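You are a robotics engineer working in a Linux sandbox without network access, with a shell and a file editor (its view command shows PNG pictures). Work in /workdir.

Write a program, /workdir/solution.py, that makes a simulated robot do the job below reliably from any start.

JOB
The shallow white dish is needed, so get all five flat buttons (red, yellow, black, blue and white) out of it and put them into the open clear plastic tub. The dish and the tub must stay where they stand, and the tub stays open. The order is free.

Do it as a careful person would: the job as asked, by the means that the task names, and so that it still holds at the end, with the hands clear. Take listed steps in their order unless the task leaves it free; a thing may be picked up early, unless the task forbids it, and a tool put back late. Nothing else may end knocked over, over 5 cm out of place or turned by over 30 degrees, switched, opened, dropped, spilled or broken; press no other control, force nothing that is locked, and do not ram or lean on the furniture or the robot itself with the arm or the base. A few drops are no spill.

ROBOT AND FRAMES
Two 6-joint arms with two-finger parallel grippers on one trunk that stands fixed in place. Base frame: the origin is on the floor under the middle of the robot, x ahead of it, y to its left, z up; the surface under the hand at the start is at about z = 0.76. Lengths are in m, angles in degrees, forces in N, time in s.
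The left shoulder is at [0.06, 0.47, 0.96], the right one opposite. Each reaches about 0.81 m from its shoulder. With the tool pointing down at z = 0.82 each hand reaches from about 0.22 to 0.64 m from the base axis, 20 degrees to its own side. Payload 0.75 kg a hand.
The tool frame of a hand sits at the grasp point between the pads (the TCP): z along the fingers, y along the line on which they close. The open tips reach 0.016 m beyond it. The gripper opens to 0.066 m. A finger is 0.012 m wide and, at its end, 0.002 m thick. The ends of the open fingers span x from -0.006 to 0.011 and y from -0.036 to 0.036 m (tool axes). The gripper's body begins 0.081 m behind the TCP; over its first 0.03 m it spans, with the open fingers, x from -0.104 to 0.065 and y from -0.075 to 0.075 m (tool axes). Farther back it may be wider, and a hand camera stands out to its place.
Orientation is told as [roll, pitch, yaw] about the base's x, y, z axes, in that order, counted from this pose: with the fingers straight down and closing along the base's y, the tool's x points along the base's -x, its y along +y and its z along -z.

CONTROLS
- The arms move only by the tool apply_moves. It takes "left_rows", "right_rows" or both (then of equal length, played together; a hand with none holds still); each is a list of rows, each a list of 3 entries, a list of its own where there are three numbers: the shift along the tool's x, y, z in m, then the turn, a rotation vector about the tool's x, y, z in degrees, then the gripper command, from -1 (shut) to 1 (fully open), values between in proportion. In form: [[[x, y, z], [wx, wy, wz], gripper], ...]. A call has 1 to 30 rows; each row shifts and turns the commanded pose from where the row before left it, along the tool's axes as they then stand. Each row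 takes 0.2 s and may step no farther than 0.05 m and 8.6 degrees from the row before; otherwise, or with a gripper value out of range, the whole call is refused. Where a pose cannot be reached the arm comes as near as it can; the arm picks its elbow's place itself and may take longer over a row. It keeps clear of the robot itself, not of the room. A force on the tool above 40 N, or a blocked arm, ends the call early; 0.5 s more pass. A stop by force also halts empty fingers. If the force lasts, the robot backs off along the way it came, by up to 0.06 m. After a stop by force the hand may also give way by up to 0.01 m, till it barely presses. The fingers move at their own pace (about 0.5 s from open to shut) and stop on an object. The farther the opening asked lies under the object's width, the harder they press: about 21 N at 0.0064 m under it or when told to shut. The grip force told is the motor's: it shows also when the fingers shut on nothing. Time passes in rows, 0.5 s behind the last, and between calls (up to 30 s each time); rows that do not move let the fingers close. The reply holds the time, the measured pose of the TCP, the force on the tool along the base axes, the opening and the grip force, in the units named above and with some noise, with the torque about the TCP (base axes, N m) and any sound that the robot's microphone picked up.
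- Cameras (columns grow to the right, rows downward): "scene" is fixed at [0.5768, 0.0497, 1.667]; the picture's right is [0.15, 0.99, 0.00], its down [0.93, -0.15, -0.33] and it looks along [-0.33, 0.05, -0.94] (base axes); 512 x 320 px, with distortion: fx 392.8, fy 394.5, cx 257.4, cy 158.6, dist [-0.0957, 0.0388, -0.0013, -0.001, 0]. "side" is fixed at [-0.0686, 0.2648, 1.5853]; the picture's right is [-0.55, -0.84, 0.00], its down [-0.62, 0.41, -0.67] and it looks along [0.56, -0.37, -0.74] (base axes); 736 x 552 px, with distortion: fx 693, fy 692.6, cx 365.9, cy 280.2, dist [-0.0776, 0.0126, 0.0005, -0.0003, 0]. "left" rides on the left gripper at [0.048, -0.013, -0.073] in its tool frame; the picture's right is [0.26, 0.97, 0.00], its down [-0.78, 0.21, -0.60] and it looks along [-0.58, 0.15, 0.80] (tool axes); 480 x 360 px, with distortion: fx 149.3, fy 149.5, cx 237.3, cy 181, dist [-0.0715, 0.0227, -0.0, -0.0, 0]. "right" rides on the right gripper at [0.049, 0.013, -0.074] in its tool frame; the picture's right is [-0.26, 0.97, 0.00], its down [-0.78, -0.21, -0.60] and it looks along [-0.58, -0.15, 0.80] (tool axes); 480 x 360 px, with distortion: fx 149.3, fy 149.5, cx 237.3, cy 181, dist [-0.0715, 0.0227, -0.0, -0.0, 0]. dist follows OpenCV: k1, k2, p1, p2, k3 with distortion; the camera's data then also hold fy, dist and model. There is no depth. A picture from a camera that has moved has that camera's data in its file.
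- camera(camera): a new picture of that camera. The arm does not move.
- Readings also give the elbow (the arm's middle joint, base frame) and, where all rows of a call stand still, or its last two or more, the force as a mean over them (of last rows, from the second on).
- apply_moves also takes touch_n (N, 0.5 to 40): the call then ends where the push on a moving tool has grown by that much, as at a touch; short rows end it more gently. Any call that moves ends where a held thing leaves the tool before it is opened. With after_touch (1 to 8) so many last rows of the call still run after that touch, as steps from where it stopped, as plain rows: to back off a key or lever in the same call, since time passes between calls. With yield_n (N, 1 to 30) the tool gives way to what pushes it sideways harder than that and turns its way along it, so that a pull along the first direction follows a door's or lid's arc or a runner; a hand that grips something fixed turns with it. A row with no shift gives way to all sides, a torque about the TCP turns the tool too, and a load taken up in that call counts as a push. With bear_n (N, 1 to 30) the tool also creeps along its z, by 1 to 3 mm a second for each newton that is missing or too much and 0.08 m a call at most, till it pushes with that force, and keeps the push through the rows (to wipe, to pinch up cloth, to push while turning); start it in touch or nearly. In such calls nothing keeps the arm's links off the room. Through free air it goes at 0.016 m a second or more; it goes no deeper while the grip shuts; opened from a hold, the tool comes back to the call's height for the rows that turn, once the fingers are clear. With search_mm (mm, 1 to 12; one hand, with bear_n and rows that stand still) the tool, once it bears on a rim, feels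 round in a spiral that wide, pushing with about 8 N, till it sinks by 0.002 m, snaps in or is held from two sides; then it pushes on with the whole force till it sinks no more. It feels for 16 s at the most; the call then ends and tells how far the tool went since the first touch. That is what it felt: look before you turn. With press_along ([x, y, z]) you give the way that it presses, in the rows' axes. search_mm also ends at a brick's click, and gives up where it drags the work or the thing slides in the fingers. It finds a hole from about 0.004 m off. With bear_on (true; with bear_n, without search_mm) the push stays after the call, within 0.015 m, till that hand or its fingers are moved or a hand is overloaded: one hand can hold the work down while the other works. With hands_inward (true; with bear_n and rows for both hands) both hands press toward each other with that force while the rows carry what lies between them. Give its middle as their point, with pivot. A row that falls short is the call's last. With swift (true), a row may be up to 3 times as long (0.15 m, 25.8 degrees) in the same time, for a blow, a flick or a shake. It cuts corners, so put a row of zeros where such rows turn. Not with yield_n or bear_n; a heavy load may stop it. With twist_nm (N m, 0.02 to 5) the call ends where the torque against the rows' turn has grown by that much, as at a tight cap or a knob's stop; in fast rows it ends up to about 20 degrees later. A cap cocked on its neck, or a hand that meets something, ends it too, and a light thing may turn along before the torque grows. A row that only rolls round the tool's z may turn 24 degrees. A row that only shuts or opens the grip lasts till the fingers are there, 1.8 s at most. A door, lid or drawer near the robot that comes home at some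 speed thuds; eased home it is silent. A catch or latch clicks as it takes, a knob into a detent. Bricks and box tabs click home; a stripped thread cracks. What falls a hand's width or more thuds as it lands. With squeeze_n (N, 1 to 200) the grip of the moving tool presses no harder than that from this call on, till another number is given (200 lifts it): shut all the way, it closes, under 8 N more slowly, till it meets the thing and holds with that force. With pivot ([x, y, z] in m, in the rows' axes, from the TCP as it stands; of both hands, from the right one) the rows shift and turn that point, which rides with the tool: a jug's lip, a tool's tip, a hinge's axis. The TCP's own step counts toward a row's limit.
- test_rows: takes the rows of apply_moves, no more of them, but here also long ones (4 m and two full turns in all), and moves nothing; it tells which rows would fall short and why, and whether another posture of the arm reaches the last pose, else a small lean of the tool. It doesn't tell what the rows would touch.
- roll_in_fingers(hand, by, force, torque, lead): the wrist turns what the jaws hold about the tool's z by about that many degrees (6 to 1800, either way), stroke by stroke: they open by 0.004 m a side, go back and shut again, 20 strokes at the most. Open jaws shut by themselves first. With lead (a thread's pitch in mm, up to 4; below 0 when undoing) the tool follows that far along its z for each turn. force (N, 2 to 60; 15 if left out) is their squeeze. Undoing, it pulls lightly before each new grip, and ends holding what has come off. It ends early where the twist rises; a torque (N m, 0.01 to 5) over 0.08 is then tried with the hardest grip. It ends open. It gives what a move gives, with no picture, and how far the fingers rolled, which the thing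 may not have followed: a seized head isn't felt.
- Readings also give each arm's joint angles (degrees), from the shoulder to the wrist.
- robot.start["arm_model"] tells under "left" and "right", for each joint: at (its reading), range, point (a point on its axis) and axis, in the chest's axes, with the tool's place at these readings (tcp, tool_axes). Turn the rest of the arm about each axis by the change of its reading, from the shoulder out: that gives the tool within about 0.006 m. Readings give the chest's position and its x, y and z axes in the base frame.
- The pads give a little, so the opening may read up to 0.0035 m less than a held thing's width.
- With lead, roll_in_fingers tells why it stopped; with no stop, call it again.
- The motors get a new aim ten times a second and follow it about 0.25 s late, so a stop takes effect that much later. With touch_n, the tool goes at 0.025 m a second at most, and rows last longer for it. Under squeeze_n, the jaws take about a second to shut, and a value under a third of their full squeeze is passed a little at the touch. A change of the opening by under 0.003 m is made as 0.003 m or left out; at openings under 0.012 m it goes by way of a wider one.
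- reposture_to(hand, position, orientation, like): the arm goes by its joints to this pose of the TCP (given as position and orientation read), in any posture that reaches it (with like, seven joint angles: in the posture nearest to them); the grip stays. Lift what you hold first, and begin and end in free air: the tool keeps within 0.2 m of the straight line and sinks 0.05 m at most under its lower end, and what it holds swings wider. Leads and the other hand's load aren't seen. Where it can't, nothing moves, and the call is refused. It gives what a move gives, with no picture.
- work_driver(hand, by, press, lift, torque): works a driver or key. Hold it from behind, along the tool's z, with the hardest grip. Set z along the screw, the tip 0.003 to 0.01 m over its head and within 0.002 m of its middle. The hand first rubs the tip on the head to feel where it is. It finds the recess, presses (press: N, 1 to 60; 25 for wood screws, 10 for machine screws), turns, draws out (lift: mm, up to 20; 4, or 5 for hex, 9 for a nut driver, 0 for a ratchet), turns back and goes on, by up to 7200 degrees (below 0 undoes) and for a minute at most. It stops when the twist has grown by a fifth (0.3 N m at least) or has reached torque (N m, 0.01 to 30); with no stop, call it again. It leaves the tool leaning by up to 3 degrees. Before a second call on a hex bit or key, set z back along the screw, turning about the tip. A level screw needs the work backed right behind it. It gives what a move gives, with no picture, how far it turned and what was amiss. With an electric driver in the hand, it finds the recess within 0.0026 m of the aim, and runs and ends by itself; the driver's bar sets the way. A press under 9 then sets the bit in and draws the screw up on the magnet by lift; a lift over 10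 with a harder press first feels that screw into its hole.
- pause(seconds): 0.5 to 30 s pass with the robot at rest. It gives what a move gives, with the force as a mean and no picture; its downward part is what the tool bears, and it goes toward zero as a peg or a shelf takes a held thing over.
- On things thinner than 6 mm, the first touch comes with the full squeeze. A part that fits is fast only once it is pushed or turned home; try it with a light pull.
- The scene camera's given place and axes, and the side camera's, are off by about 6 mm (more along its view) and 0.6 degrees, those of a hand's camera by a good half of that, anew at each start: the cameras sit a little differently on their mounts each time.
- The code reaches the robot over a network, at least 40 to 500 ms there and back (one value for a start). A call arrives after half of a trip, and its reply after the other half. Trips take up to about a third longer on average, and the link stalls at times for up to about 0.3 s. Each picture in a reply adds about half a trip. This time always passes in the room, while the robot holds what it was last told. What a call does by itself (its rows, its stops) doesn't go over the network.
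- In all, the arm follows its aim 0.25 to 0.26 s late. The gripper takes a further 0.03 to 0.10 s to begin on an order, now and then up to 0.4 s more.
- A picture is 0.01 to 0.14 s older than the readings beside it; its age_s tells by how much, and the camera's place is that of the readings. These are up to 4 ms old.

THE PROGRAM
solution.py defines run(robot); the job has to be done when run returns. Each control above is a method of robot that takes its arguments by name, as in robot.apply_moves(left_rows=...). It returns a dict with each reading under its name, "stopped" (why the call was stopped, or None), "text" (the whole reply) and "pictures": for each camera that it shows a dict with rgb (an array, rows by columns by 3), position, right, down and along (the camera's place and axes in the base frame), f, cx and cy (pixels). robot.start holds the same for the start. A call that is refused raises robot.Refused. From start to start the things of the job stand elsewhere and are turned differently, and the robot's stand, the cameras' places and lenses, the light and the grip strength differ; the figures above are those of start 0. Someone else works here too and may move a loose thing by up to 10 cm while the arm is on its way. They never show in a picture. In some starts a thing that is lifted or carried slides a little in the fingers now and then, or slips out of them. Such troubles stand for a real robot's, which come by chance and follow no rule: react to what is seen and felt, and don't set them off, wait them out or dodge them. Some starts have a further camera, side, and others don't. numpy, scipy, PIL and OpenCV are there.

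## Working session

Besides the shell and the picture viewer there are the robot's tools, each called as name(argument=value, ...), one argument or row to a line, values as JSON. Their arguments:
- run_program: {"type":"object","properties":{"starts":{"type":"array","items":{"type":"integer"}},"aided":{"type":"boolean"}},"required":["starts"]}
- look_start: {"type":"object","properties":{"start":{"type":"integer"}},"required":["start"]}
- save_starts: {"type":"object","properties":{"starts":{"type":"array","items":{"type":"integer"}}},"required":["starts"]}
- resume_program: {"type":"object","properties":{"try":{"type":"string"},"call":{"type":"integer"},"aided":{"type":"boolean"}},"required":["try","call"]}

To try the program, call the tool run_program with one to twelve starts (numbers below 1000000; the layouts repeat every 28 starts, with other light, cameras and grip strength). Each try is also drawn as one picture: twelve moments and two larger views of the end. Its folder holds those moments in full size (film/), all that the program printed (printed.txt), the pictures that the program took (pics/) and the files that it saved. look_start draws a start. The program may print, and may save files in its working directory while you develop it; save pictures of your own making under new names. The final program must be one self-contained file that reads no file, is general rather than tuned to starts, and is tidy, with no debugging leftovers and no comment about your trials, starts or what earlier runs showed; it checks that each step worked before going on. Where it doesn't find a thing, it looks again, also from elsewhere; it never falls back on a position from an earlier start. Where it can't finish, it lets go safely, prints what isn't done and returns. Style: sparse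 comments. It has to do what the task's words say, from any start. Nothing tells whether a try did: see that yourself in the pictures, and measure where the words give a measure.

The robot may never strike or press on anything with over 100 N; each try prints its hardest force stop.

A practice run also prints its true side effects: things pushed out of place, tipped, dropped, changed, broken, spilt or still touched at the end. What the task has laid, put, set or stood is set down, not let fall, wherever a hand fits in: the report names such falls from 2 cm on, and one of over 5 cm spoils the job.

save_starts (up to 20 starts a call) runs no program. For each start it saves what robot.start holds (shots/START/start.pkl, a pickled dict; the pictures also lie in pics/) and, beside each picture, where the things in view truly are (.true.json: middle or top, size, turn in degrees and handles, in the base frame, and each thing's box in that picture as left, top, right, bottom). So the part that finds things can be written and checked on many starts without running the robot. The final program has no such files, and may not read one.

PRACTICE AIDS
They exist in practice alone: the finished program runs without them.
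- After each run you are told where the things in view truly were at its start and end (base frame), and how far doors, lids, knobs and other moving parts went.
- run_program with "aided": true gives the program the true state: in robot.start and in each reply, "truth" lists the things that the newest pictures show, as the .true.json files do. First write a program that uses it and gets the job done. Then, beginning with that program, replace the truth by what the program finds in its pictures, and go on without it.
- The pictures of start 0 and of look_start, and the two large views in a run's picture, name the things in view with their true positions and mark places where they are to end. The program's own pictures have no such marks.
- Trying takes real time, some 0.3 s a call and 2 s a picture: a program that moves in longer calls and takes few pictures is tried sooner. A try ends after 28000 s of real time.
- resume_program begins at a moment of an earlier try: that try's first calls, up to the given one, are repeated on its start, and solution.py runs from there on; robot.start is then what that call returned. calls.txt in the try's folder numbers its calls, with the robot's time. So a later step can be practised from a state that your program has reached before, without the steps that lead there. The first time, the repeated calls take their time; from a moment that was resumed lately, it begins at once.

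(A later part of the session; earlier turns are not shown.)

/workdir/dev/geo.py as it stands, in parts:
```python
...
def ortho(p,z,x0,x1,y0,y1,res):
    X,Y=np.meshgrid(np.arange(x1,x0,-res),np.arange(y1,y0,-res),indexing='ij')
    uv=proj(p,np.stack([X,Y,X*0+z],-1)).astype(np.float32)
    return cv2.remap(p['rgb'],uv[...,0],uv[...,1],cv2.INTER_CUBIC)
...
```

```bash
cd /workdir; ls; cat src/a_base.py; cat src/b_arm.py
```

```text
dev
pics
runs
shots
solution.py
src
start0
"""Move the five buttons from the shallow dish into the clear tub, one at a time."""

from dataclasses import dataclass

import cv2
import numpy as np
from scipy import ndimage
from scipy.optimize import least_squares

COLOURS = ("red", "yellow", "black", "blue", "white")
TABLE = 0.76
BUTTON_RADIUS, BUTTON_TOP = 0.0102, 0.003
DISH_RADIUS, DISH_FLAT, DISH_FLOOR, DISH_RIM = 0.0565, 0.040, TABLE + 0.004, TABLE + 0.022
TUB_HALF, TUB_CORNER, TUB_RIM = np.array([0.0555, 0.0595]), 0.02, TABLE + 0.116

TIP, PLATE, WRIST, FULL_GAP = 0.016, 0.073, 0.2, 0.066
REACH, ROLL_LIMIT = 0.597, np.radians(160)
TRAVEL = TUB_RIM + TIP + 0.035
# How far each joint's aim leads its reading while it turns backwards / forwards.
LEAD_BACK = np.radians([-0.16, -1.9, -0.4, -0.12, -0.6, -0.22])
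LEAD_FORWARD = np.radians([0.16, 0.3, 0.4, 0.12, -0.1, 0.22])
TOOL_DOWN = np.diag([-1.0, 1.0, -1.0])


def norm(v):
    return np.linalg.norm(v, axis=-1)


def wrap(angle):
    return (angle + np.pi) % (2 * np.pi) - np.pi


def rotation(vector):
    return cv2.Rodrigues(np.array(vector, float))[0]


def turn_of(matrix):
    return cv2.Rodrigues(np.ascontiguousarray(matrix))[0].ravel()


def frame(axes, position):
    pose = np.eye(4)
    pose[:3, :3], pose[:3, 3] = axes, position
    return pose


def carry(pose, points):
    return np.asarray(points) @ pose[:3, :3].T + pose[:3, 3]


def heading(angle):
    return np.stack([np.cos(angle), np.sin(angle)], -1)


def at_height(xy, z):
    xy = np.asarray(xy, float)
    return np.concatenate([xy, np.full(xy.shape[:-1] + (1,), z)], -1)


def tool_pose(position, yaw, lean=(0.0, 0.0)):
    """Fingers down, turned by yaw, then leaned by a horizontal rotation vector."""
    return frame(rotation([*lean, 0]) @ rotation([0, 0, yaw]) @ TOOL_DOWN, position)


def yaw_and_lean(pose):
    axis = np.cross([0, 0, -1], pose[:3, 2])
    lean = axis / max(norm(axis), 1e-9) * np.arccos(np.clip(-pose[2, 2], -1, 1))
    level = rotation(-lean) @ pose[:3, :3] @ TOOL_DOWN
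    return np.arctan2(level[1, 0], level[0, 0]), lean[:2]


def shifted(pose, shift):
    return frame(pose[:3, :3], pose[:3, 3] + shift)


def camera_pose(picture):
    u, _, v = np.linalg.svd(np.array([picture[k] for k in ("right", "down", "along")]).T)
    return frame(u @ v, picture["position"])


class Arm:
    """One arm, steered in true poses: it corrects for joint offsets and joint friction."""

    def __init__(self, robot, name):
        self.robot, self.name = robot, name
        start = robot.start
        model = start["arm_model"][name]
        chest = frame(np.array(start["chest axes"]).T, start["chest position"])
        self.used = [j for j, (low, high) in enumerate(model["range"]) if high > low]
        self.zero = np.radians(model["at"])[self.used]
        self.points = carry(chest, model["point"])[self.used]
        axes = np.array(model["axis"])[self.used] @ chest[:3, :3].T
        self.axes = axes / norm(axes)[:, None]
        self.tool = chest @ frame(rotation(turn_of(np.array(model["tool_axes"]).T @ TOOL_DOWN)) @ TOOL_DOWN,
                                  model["tcp"])
        self.shoulder = self.points[1]
        self.side = np.sign(self.shoulder[1])
        # Joint offsets, shift of the arm, shift and turn of the camera on its mount.
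        self.error = np.zeros(15)
        self.lead = np.zeros(6)
        self.opening = FULL_GAP
        self.read(start)
        self.mount = np.linalg.inv(self.chain(self.joints)[0]) @ camera_pose(start["pictures"][name])

    def chain(self, joints):
        motion, axes, points = np.eye(4), [], []
        for axis, point, angle in zip(self.axes, self.points, joints - self.zero):
            axes.append(motion[:3, :3] @ axis)
            points.append(carry(motion, point))
            turn = rotation(axis * angle)
            motion = motion @ frame(turn, point - turn @ point)
        pose = motion @ self.tool
        return pose, np.hstack([np.cross(axes, pose[:3, 3] - points), axes]).T

    def solve(self, goal, joints):
        for _ in range(30):
            pose, jacobian = self.chain(joints)
            miss = np.r_[goal[:3, 3] - pose[:3, 3], turn_of(goal[:3, :3] @ pose[:3, :3].T)]
            if norm(miss) < 5e-5:
                break
            step = np.linalg.solve(jacobian.T @ jacobian + 2e-5 * np.eye(6), jacobian.T @ miss)
            joints = joints + step * min(1, 0.3 / max(norm(step), 1e-9))
            joints[2] = max(joints[2], np.radians(6))
        return joints

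    def read(self, reply):
        roll, pitch, yaw = np.radians(reply[f"{self.name}_orientation"])
        axes = rotation([0, 0, yaw]) @ rotation([0, pitch, 0]) @ rotation([roll, 0, 0]) @ TOOL_DOWN
        seed = np.radians(reply[f"{self.name}_joint angles"])[self.used]
        self.joints = self.solve(frame(axes, reply[f"{self.name}_position"]), seed)
        self.gap = reply[f"{self.name}_finger_gap"]
        self.stopped = reply["stopped"]

    def true_pose(self, joints, error):
        return shifted(self.chain(joints + error[:6])[0], error[6:9])

    def true_camera(self, joints, error):
        return self.true_pose(joints, error) @ frame(rotation(error[12:]) @ self.mount[:3, :3],
                                                     self.mount[:3, 3] + error[9:12])

    @property
    def pose(self):
        return self.true_pose(self.joints, self.error)

    @property
    def position(self):
        return self.pose[:3, 3]

    def wrist(self, pose):
        return pose[:3, 3] - WRIST * pose[:3, 2] - self.shoulder - self.error[6:9]

    def bearing(self, point):
        return np.arctan2(point[1] - self.shoulder[1], point[0] - self.shoulder[0])

    def roll(self, pose):
        wrist = self.wrist(pose)
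        return wrap(yaw_and_lean(pose)[0] - np.arctan2(wrist[1], wrist[0]))

    def reaches(self, pose):
        wrist = self.wrist(pose)
        return norm(wrist) <= REACH and norm(wrist[:2]) > 0.15 and abs(self.roll(pose)) <= ROLL_LIMIT

    def within_reach(self, pose):
        """The pose, leaned outward about its TCP as far as the arm's length demands."""
        across = np.r_[heading(self.bearing(pose[:3, 3]) - np.pi / 2), 0]
        for _ in range(90):
            if norm(self.wrist(pose)) <= REACH + 0.002:
                break
            pose = frame(rotation(across * np.radians(0.5)) @ pose[:3, :3], pose[:3, 3])
        return pose

    def line(self, begin, end, step):
        (yaw, lean), (end_yaw, end_lean) = yaw_and_lean(begin), yaw_and_lean(end)
        swing = self.bearing(end[:3, 3]) - self.bearing(begin[:3, 3]) + self.roll(end) - self.roll(begin)
        swing += wrap(end_yaw - yaw - swing)
        shift = end[:3, 3] - begin[:3, 3]
        count = int(max(norm(shift) / step, np.hypot(swing, norm(end_lean - lean)) / np.radians(7.5))) + 1
        return [self.within_reach(tool_pose(begin[:3, 3] + s * shift, yaw + s * swing, lean + s * (end_lean - lean)))
                for s in np.arange(1, count + 1) / count]

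    def move(self, *goals, step=0.04, opening=None, **guard):
        """Go along straight lines through the goals; False if the robot ended the move early."""
        joints, lead, begin = self.joints, self.lead, self.pose
        aims = [joints + lead]
        for goal in goals:
            for pose in self.line(begin, goal, step):
                wanted = self.solve(shifted(pose, -self.error[6:9]), joints + self.error[:6]) - self.error[:6]
                change = wanted - joints
                share = np.clip(np.abs(change) / np.radians(0.08), 0, 1)
                lead = lead + share * (np.where(change > 0, LEAD_FORWARD, LEAD_BACK) - lead)
                joints = wanted
                aims.append(joints + lead)
            begin = goal
        if opening is not None:
            self.opening = opening
        return self.play(aims + [aims[-1]], **guard)

    def play(self, aims, **guard):
        path = [aims[0]]
        for a, b in zip(aims, aims[1:]):
            change = np.linalg.inv(self.chain(a)[0]) @ self.chain(b)[0]
            count = int(max(norm(change[:3, 3]) / 0.048, norm(turn_of(change[:3, :3])) / np.radians(8.4))) + 1
            path += [a + (b - a) * (k + 1) / count for k in range(count)]
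        poses = [self.chain(joints)[0] for joints in path]
        changes = [np.linalg.inv(a) @ b for a, b in zip(poses, poses[1:])]
        grip = float(2 * self.opening / FULL_GAP - 1)
        rows = [[c[:3, 3].round(6).tolist(), np.degrees(turn_of(c[:3, :3])).round(4).tolist(), grip] for c in changes]
        for first in range(0, len(rows), 30):
            self.read(self.robot.apply_moves(**{f"{self.name}_rows": rows[first:first + 30]}, **guard))
            if self.stopped:
                break
        self.lead = np.clip(0 if self.stopped else path[-1] - self.joints, LEAD_BACK, LEAD_FORWARD)
        return not self.stopped

    def grip(self, opening, rows=3):
        self.opening = opening
        return self.play([self.joints + self.lead] * (rows + 1))

    def settle(self, goal, tolerance=0.0012):
        """Close in on a nearby goal until the readings agree with it."""
        for _ in range(4):
            miss = goal[:3, 3] - self.position
            if norm(miss[:2]) < tolerance and abs(miss[2]) < 2.5 * tolerance:
                return True
            if not self.move(goal):
                return False
        return norm(goal[:3, 3] - self.position) < 0.005
```

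```bash
cd /workdir; cat src/t_collect.py; cat dev/geo.py; cat dev/pnp.py; cat dev/ba.py; ls runs
```

```text
import pickle
def run(robot):
    s=robot.start; LOG=[]
    L,R=Arm(robot,'left'),Arm(robot,'right')
    T={t['name']:t for t in s['truth']}
    def upd(tr):
        for t in tr: T[t['name']]=t
    def go(a,pose,tag,cams=None,settle=False,**k):
        a.move(pose,**k); e=a.position-pose[:3,3]; msg=f"{a.name} {tag} {np.round(pose[:3,3],3)} err {np.round(e*1000,1)} rot {np.degrees(turn_of(a.pose[:3,:3]@pose[:3,:3].T)).round(1)} {a.stopped}"
        if settle:
            for _ in range(2):
                a.move(pose); msg+=f" -> {np.round((a.position-pose[:3,3])*1000,1)}"
        print(msg)
        for c in ([a.name] if cams is None else cams):
            r=robot.camera(camera=c); upd(r['truth'])
            LOG.append(dict(tag=tag,hand=a.name,cam=c,joints=a.joints.copy(),gap=a.gap,pic=r['pictures'][c],truth=r['truth']))
    park=lambda a:tool_pose([0.28,0.40*a.side,1.0],0)
    go(R,park(R),'park',[]); go(L,park(L),'park',['scene']+(['side'] if 'side' in s['pictures'] else []))
    D=np.array(T['button dish']['centre']); rad=np.radians
    def view(a,xy,z,yaw,ahead=0.02): return tool_pose([*(xy[:2]+ahead*heading(rad(yaw))),z],rad(yaw))
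    for a in (L,R):
        if norm(D[:2]-a.shoulder[:2])<0.58:
            s_=a.side
            for yaw in (-60,0,60): go(a,view(a,D,TRAVEL,yaw*s_,0.0),'dish',opening=0.03)
            go(a,view(a,D,TRAVEL,0,0.0),'dish',[])
            D=np.array(T['button dish']['centre']); B=np.array(T['plastic tub']['centre'])
            if norm((D-B)[:2])>0.19:
                go(a,view(a,D,0.85,0,0.01),'dish'); go(a,view(a,D,0.805,0,0.0),'dish',settle=True)
                go(a,view(a,D,0.82,30*s_,0.0),'dish'); go(a,view(a,D,0.82,-30*s_,0.0),'dish')
            go(a,view(a,D,TRAVEL,0,0.0),'dish',[])
            b=a.bearing(D); go(a,view(a,D[:2]-0.10*heading(b),TRAVEL,np.degrees(b),0.0),'dish')
        elif a is R:
            go(a,tool_pose([0.33,0.0,TRAVEL],rad(60)),'far',opening=0.03)
            go(a,tool_pose([0.30,0.03,TRAVEL],rad(0)),'far')
        if a is R:
            B=np.array(T['plastic tub']['centre']); y=(T['plastic tub']['yaw']+25)%90-25
            go(a,view(a,B,TRAVEL+.04,0,0.0),'tub',opening=0.02)
            go(a,view(a,B,TRAVEL,y,0.0),'tub')
            B=np.array(T['plastic tub']['centre'])
            go(a,view(a,B,TUB_RIM+TIP+0.008,y,0.0),'tub',settle=True)
            go(a,view(a,B,TRAVEL,y,0.0),'tub',[])
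        go(a,park(a),'park',[])
    pickle.dump(dict(start=s,log=LOG),open('log.pkl','wb'))
import numpy as np, cv2, pickle, json, glob
from scipy.spatial.transform import Rotation as Rot
R0=np.diag([-1.,1.,-1.])
def rot(rpy): return Rot.from_euler('xyz',rpy,degrees=True).as_matrix()@R0
def axes(p):
    A=np.array([p['right'],p['down'],p['along']],float); u,_,v=np.linalg.svd(A); return u@v
def projc(p,Q):
    x=Q[...,0]/Q[...,2]; y=Q[...,1]/Q[...,2]; k1,k2,p1,p2,k3=p['dist']; r=x*x+y*y
    s=1+r*(k1+r*(k2+r*k3))
    return np.stack([p['f']*(x*s+2*p1*x*y+p2*(r+2*x*x))+p['cx'],p['fy']*(y*s+p1*(r+2*y*y)+2*p2*x*y)+p['cy']],-1)
def proj(p,P): return projc(p,(np.asarray(P)-p['position'])@axes(p).T)
def ortho(p,z,x0,x1,y0,y1,res):
    X,Y=np.meshgrid(np.arange(x1,x0,-res),np.arange(y1,y0,-res),indexing='ij')
    uv=proj(p,np.stack([X,Y,X*0+z],-1)).astype(np.float32)
    return cv2.remap(p['rgb'],uv[...,0],uv[...,1],cv2.INTER_CUBIC)
def truth(i):
    th={}
    for f in glob.glob(f'/workdir/shots/{i}/pics/*.true.json'):
        for t in json.load(open(f))['things']: th[t['name']]=t
    return th
from geo import *
from scipy.optimize import least_squares
from scipy import ndimage as ndi
def blobs(p):
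    im=cv2.GaussianBlur(p['rgb'],(0,0),0.7).astype(np.float32); R,G,B=im[...,0],im[...,1],im[...,2]
    return im
def ring_score(img,r):
    gx=cv2.Sobel(img,cv2.CV_32F,1,0)/8; gy=cv2.Sobel(img,cv2.CV_32F,0,1)/8
    a=(gx*gx-gy*gy).sum(2); b=(2*gx*gy).sum(2); m=(gx*gx+gy*gy).sum(2)+3*0.006**2
    n=int(r+3); Y,X=np.mgrid[-n:n+1,-n:n+1]; d=np.hypot(X,Y)+1e-9
    w=np.exp(-0.5*((d-r)/0.8)**2); w/=w.sum()
    return cv2.filter2D(a/m,-1,(w*(X*X-Y*Y)/d/d).astype(np.float32))+cv2.filter2D(b/m,-1,(w*2*X*Y/d/d).astype(np.float32))
def circle(c,r,n=48):
    t=np.arange(n)*2*np.pi/n; return np.array(c)+r*np.stack([np.cos(t),np.sin(t),0*t],1)
def sample(img,uv):
    uv=uv.astype(np.float32); return cv2.remap(img,uv[...,0],uv[...,1],cv2.INTER_CUBIC)
def edges(L,uv,w,sign=0):
    t=np.roll(uv,-1,0)-np.roll(uv,1,0); n=np.stack([t[:,1],-t[:,0]],1); n/=np.linalg.norm(n,axis=1)[:,None]
    if ((uv-uv.mean(0))*n).sum()<0:n=-n
    s=np.arange(-w,w+.01,.25); pr=sample(L,uv[:,None]+s[None,:,None]*n[:,None])
    g=np.gradient(pr,axis=1); g=np.linalg.norm(g,axis=2) if sign==0 else g.mean(2)*sign
    k=g.argmax(1); return uv+s[k][:,None]*n,n,g.max(1)
def posed(p,x):
    q=dict(p); A=axes(p)@Rot.from_rotvec(x[:3]).as_matrix().T
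    q['right'],q['down'],q['along']=A; q['position']=p['position']+x[3:6]; return q
def solve(p,D):
    ang=np.radians(-90+72*np.arange(5)); BT=np.stack([D[0]+.0232*np.cos(ang),D[1]+.0232*np.sin(ang),ang*0+.767],1)
    res=0.001; o=ortho(p,0.767,D[0]-.1,D[0]+.1,D[1]-.1,D[1]+.1,res).astype(np.float32)
    o=cv2.GaussianBlur(np.log(o+8),(0,0),0.7)
    S=np.max([ring_score(o,r) for r in(10,11,12)],0)
    pk=np.argwhere((S==ndi.maximum_filter(S,15))&(S>0.5)); P=np.stack([D[0]+.1-pk[:,0]*res,D[1]+.1-pk[:,1]*res,pk[:,0]*0+.767],1)
    if len(P)<4: return None
    best=None
    for a in P:
        for b in BT:
            d=np.linalg.norm(P[None]-(a-b)-BT[:,None],axis=2); c=np.minimum(d.min(1),.006).sum()
            if best is None or c<best[0]: best=(c,d.argmin(1),d.min(1)<.005)
    ok=best[2]
    if ok.sum()<4: return None
    uv=proj(p,P[best[1]][ok]); BT=BT[ok]
    x=least_squares(lambda x:np.r_[(proj(posed(p,x),BT)-uv).ravel(),x[:3]*10,x[3:]*50],np.zeros(6)).x
    img=p['rgb'].astype(np.float32); L=cv2.GaussianBlur(np.log(img+8),(0,0),0.6)
    for w in(5,3,2):
        q=posed(p,x); Ps=[];E=[];N=[];G=[]
        for b in BT:
            C=circle(b,.0107,24); e,n,g=edges(L,proj(q,C),2); Ps.append(C);E.append(e);N.append(n)
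        C=circle([D[0],D[1],.782],.0572,90); u=proj(q,C); e,n,g=edges(L,u,w,-1)
        inside=sample(img,(u-n*4)[None])[0].mean(1); k=(inside>0.6*np.median(inside))&(sample(img,(u+n*4)[None])[0].mean(1)>0.3*np.median(inside))
        Ps.append(C[k]);E.append(e[k]);N.append(n[k])
        Ps,E,N=map(np.vstack,(Ps,E,N))
        f=least_squares(lambda x:((proj(posed(p,x),Ps)-E)*N).sum(1),x,loss='cauchy',f_scale=.5,x_scale=[.01]*3+[.001]*3); x=f.x
    return x,np.median(abs(f.fun)),ok.sum(),E
if __name__=='__main__':
  for i in(0,1,8,19):
    d=pickle.load(open(f'/workdir/runs/004_start{i}/log.pkl','rb')); D=truth(i)['button dish']['centre']
    print(i)
    for e in d['log']:
        if e['tag']!='dish':continue
        p=e['pics']['left']; r=e['r']; o=solve(p,D)
        if o is None: print('  -');continue
        x=o[0]; tcp=np.array(r['left_position']); 
        dt=x[3:]+Rot.from_rotvec(x[:3]).apply(tcp-p['position'])-(tcp-p['position'])
        print('  ',np.round(tcp,3),r['left_orientation'],'\trot',np.round(np.degrees(x[:3]),1),'tcp',np.round(dt*1000,1),'%.2f'%o[1],o[2])
from pnp import *
import os
def fitc(L,q,b):
    v=np.array([b[0],b[1],.011])
    for w in(2.5,1.5):
        C=circle([v[0],v[1],.766],v[2],32); e,n,g=edges(L,proj(q,C),w)
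        f=least_squares(lambda v:((proj(q,circle([v[0],v[1],.766],v[2],32))-e)*n).sum(1),v,loss='cauchy',f_scale=.3,x_scale=.001); v=f.x
    return proj(q,[v[0],v[1],.766]),v[2],np.percentile(abs(f.fun),80)
def chain(m,q):
    R=np.eye(3);t=np.zeros(3);out=[]
    for j in range(7):
        if j==2:continue
        a=np.array(m['axis'][j]);p=np.array(m['point'][j])+[0,0,.96]
        out.append((R@a,R@p+t)); Rj=Rot.from_rotvec(a*np.radians(q[j]-m['at'][j])).as_matrix()
        t=t+R@(p-Rj@p); R=R@Rj
    return out,R@(np.array(m['tcp'])+[0,0,.96])+t
def obs(i,run='004'):
    f=f'obs{run}_{i}.pkl'
    if os.path.exists(f): return pickle.load(open(f,'rb'))
    d=pickle.load(open(f'/workdir/runs/{run}_start{i}/log.pkl','rb')); D=truth(i)['button dish']['centre']
    ang=np.radians(-90+72*np.arange(5)); BT=np.stack([D[0]+.0232*np.cos(ang),D[1]+.0232*np.sin(ang),ang*0+.766],1)
    O=[]
    for e in d['log']:
        if e['tag']!='dish':continue
        p=e['pics']['left']; r=e['r']; o=solve(p,D)
        if o is None: continue
        q=posed(p,o[0]); L=cv2.GaussianBlur(np.log(p['rgb'].astype(np.float32)+8),(0,0),0.6)
        F=[fitc(L,q,b) for b in BT]
        ax,tcp=chain(d['start']['arm_model']['left'],r['left_joint angles'])
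        O.append(dict(p={k:v for k,v in p.items() if k!='rgb'},r=r,uv=np.array([f[0] for f in F]),rad=np.array([f[1] for f in F]),ok=np.array([f[2]<.6 and abs(f[1]-.011)<.0012 for f in F]),ax=ax,fk=tcp))
    pickle.dump((O,BT),open(f,'wb')); return O,BT
def model(name,x,o):
    p=o['p']; r=o['r']; tcp=np.array(r['left_position']); R=rot(r['left_orientation'])
    c=p['position']+R@x[:3]; A=axes(p)@Rot.from_rotvec(R@x[3:6]).as_matrix().T
    if name=='base': w=x[6:9]; t=x[9:12]
    elif name=='tool': w=R@x[6:9]; t=x[9:12]
    else:
        w=sum(a*v for (a,_),v in zip(o['ax'],x[6:12])); t=sum(np.cross(a,tcp-pt)*v for (a,pt),v in zip(o['ax'],x[6:12]))+x[12:15]
    W=Rot.from_rotvec(w).as_matrix(); q=dict(p); q['position']=tcp+t+W@(c-tcp); q['right'],q['down'],q['along']=A@W.T
    return q,w,t
if __name__=='__main__':
  np.set_printoptions(suppress=True,precision=2,linewidth=170)
  for i in(0,1,8,19):
    O,BT=obs(i); print(i,'fk err',np.abs([o['fk']-o['r']['left_position'] for o in O]).max(0)*1000,'rad',np.median([o['rad'] for o in O],0)*1000, sum(o['ok'].sum() for o in O))
    for name in('base','tool','joint'):
        def res(x):
            B=BT+np.c_[x[15:].reshape(5,2),np.zeros(5)]
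            return np.r_[np.concatenate([(proj(model(name,x,o)[0],B)-o['uv'])[o['ok']].ravel() for o in O]),x[:3]/.004*.3,x[3:6]/.005*.3,x[6:15]/.05*.3,x[15:]/.0005*.3]
        f=least_squares(res,np.zeros(25),loss='soft_l1',f_scale=.5,x_scale=.01); x=f.x
        _,w,t=model(name,x,O[2])
        print('  ',name,'rms %.2f'%np.sqrt(np.mean(f.fun[:-25]**2)),'cam',x[:3]*1000,np.degrees(x[3:6]),'w',np.degrees(w),'t',t*1000,np.degrees(x[6:12]) if name=='joint' else '',x[12:15]*1000)
003_start0
004_start0
004_start1
004_start19
004_start8
005_start0
006_start3
006_start8
007_start17
007_start2
007_start25
008_start0
008_start1
008_start10
008_start13
008_start18
008_start19
008_start2
008_start21
008_start5
008_start6
008_start7
008_start9
```

```bash
cd /workdir/dev; cat > data.py <<'E'
import pickle,glob,re,numpy as np,cv2
def logs():
    out={}
    for f in sorted(glob.glob('/workdir/runs/00[68]_start*/log.pkl')):
        i=int(re.search(r'start(\d+)',f).group(1)); out[i]=pickle.load(open(f,'rb'))
    return dict(sorted(out.items()))
def tile(ims,n):
    h=max(i.shape[0] for i in ims); w=max(i.shape[1] for i in ims)
    out=np.zeros((h*((len(ims)+n-1)//n),w*n,3),np.uint8)
    for k,i in enumerate(ims):
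        if i.ndim==2: i=np.dstack([i]*3)
        out[k//n*h:k//n*h+i.shape[0],k%n*w:k%n*w+i.shape[1]]=i
    return out
def save(name,im): cv2.imwrite('/workdir/dev/'+name,im[...,::-1])
def label(im,t):
    im=np.ascontiguousarray(im).copy(); cv2.putText(im,str(t),(3,14),0,.45,(255,0,0),1); return im
E
python -c "
from data import *
from geo import *
L=logs()
for i,d in L.items(): print(i,[(e['tag'][0]+e['cam'][0]) for e in d['log']], 'side' in d['start']['pictures'])
ims=[label(ortho(e['pic'],.76,.1,.7,-.4,.4,.002),i) for i,d in L.items() for e in d['log'] if e['cam']=='scene']
save('v.png',tile(ims,4))
ims=[label(ortho(e['pic'],.76,.1,.7,-.4,.4,.002),i) for i,d in L.items() for e in d['log'] if e['cam']=='side']
save('v2.png',tile(ims,4))
print(L[0]['log'][0]['truth'])
"
```

```text
0 ['ps', 'ps', 'dl', 'dl', 'dl', 'dl', 'dl', 'dl', 'dl', 'dl', 'fr', 'fr', 'tr', 'tr', 'tr'] True
1 ['ps', 'ps', 'dl', 'dl', 'dl', 'dl', 'dl', 'dl', 'dl', 'dl', 'fr', 'fr', 'tr', 'tr', 'tr'] True
2 ['ps', 'ps', 'dl', 'dl', 'dl', 'dl', 'dl', 'dl', 'dl', 'dl', 'fr', 'fr', 'tr', 'tr', 'tr'] True
3 ['ps', 'ps', 'dl', 'dl', 'dl', 'dl', 'dl', 'dl', 'dl', 'dl', 'dr', 'dr', 'dr', 'dr', 'dr', 'dr', 'dr', 'dr', 'tr', 'tr', 'tr'] True
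5 ['ps', 'ps', 'dl', 'dl', 'dl', 'dl', 'dr', 'dr', 'dr', 'dr', 'tr', 'tr', 'tr'] True
6 ['ps', 'ps', 'dl', 'dl', 'dl', 'dl', 'dl', 'dl', 'dl', 'dl', 'fr', 'fr', 'tr', 'tr', 'tr'] True
7 ['ps', 'ps', 'dl', 'dl', 'dl', 'dl', 'dl', 'dl', 'dl', 'dl', 'fr', 'fr', 'tr', 'tr', 'tr'] True
8 ['ps', 'ps', 'dl', 'dl', 'dl', 'dl', 'dl', 'dl', 'dl', 'dl', 'dr', 'dr', 'dr', 'dr', 'dr', 'dr', 'dr', 'dr', 'tr', 'tr', 'tr'] True
9 ['ps', 'ps', 'dl', 'dl', 'dl', 'dl', 'fr', 'fr', 'tr', 'tr', 'tr'] True
10 ['ps', 'ps', 'dl', 'dl', 'dl', 'dl', 'dl', 'dl', 'dl', 'dl', 'fr', 'fr', 'tr', 'tr', 'tr'] True
13 ['ps', 'ps', 'dl', 'dl', 'dl', 'dl', 'dl', 'dl', 'dl', 'dl', 'fr', 'fr', 'tr', 'tr', 'tr'] True
18 ['ps', 'ps', 'dl', 'dl', 'dl', 'dl', 'dl', 'dl', 'dl', 'dl', 'dr', 'dr', 'dr', 'dr', 'dr', 'dr', 'dr', 'dr', 'tr', 'tr', 'tr'] True
19 ['ps', 'ps', 'dl', 'dl', 'dl', 'dl', 'dl', 'dl', 'dl', 'dl', 'fr', 'fr', 'tr', 'tr', 'tr'] True
21 ['ps', 'ps', 'dl', 'dl', 'dl', 'dl', 'fr', 'fr', 'tr', 'tr', 'tr'] True
[{'name': 'button', 'centre': [0.43, 0.127, 0.766], 'size': [0.022, 0.021, 0.004], 'yaw': -90.0, 'tilt': 0, 'foot_top_z': [0.764, 0.768]}, {'name': 'plastic tub', 'centre': [0.383, -0.044, 0.818], 'size': [0.112, 0.12, 0.116], 'yaw': 152.0, 'tilt': 0, 'foot_top_z': [0.76, 0.876]}, {'name': 'button', 'centre': [0.408, 0.143, 0.766], 'size': [0.022, 0.021, 0.004], 'yaw': -90.0, 'tilt': 0, 'foot_top_z': [0.764, 0.768]}, {'name': 'button', 'centre': [0.452, 0.143, 0.766], 'size': [0.022, 0.021, 0.004], 'yaw': -90.0, 'tilt': 0, 'foot_top_z': [0.764, 0.768]}, {'name': 'button', 'centre': [0.416, 0.169, 0.766], 'size': [0.022, 0.021, 0.004], 'yaw': -90.0, 'tilt': 0, 'foot_top_z': [0.764, 0.768]}, {'name': 'button', 'centre': [0.444, 0.169, 0.766], 'size': [0.022, 0.021, 0.004], 'yaw': -90.0, 'tilt':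 0, 'foot_top_z': [0.764, 0.768]}, {'name': 'button dish', 'centre': [0.43, 0.15, 0.772], 'size': [0.116, 0.113, 0.023], 'yaw': -90.0, 'tilt': 0, 'foot_top_z': [0.76, 0.783]}, {'name': 'wrist strap', 'centre': [0.576, -0.33, 0.762], 'corners': [[0.591, -0.366, 0.762], [0.574, -0.288, 0.762], [0.566, -0.29, 0.762], [0.577, -0.368, 0.762]], 'top_z': 0.762}, {'name': 'power bank', 'centre': [0.661, -0.415, 0.772], 'size': [0.072, 0.024, 0.162], 'yaw': -101.0, 'tilt': 90, 'foot_top_z': [0.76, 0.784]}]
```

View /workdir/dev/v.png

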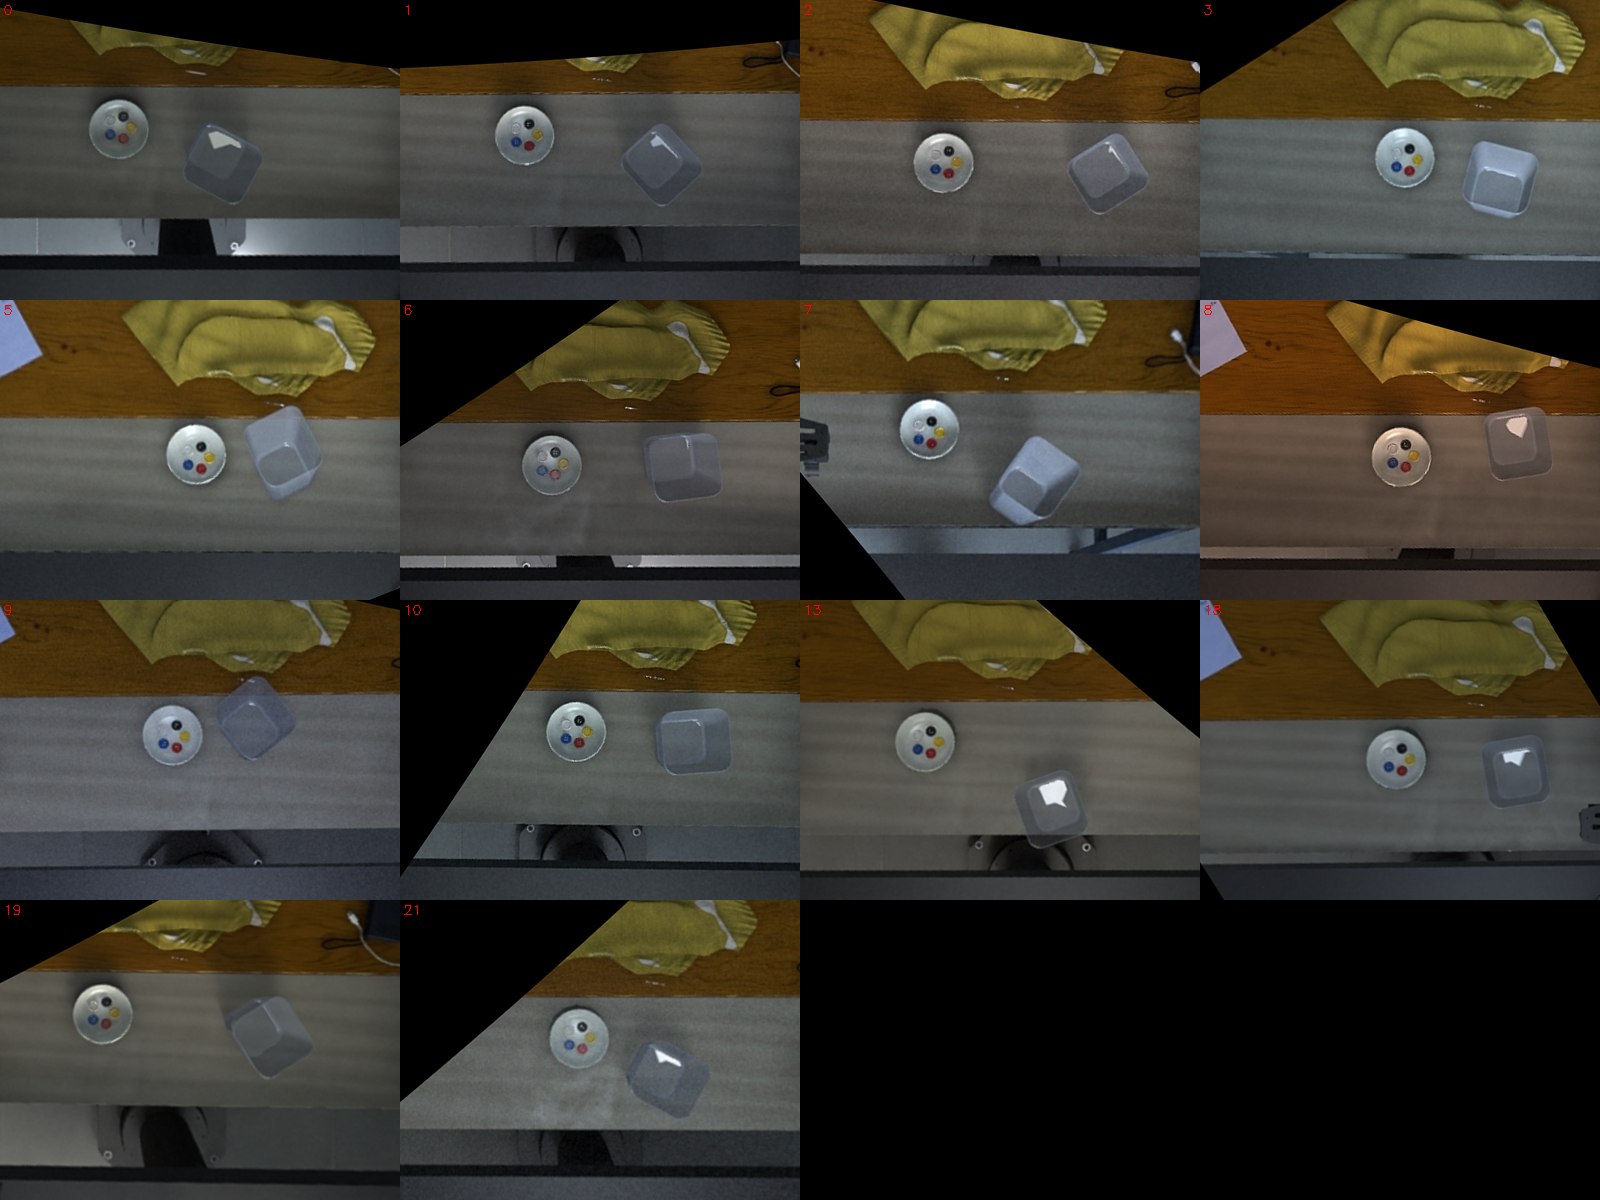

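View /workdir/dev/v2.png

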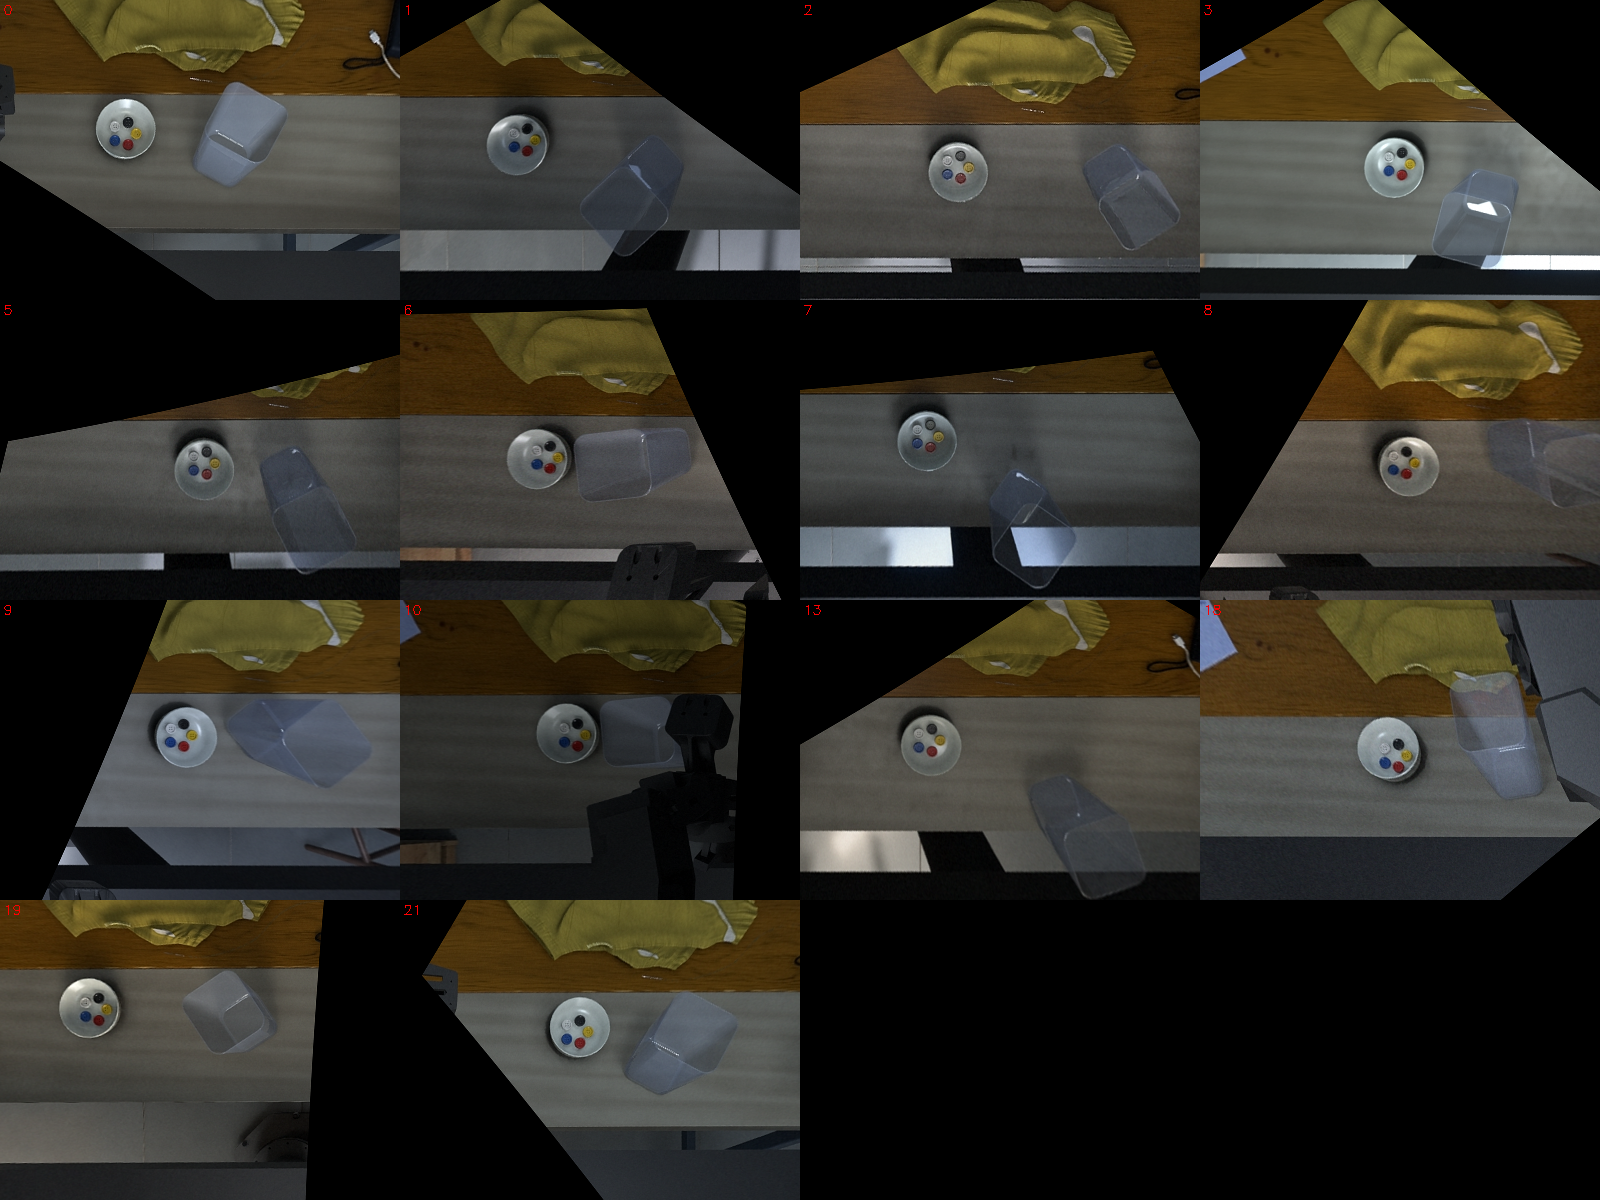

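```bash
cd /workdir/dev; python -c "
from data import *
from geo import *
L=logs()
ims=[]
for i in (0,1,3,5,9,13):
    ims+=[label(e['pic']['rgb'],i) for e in L[i]['log'] if e['tag']=='tub']
save('v.png',tile(ims[:12],3))
ims=[label(e['pic']['rgb'],e['tag']) for e in L[2]['log'] if e['tag'] in('dish','far')]
save('v2.png',tile(ims,3))
"
```

```text
(no output)
```

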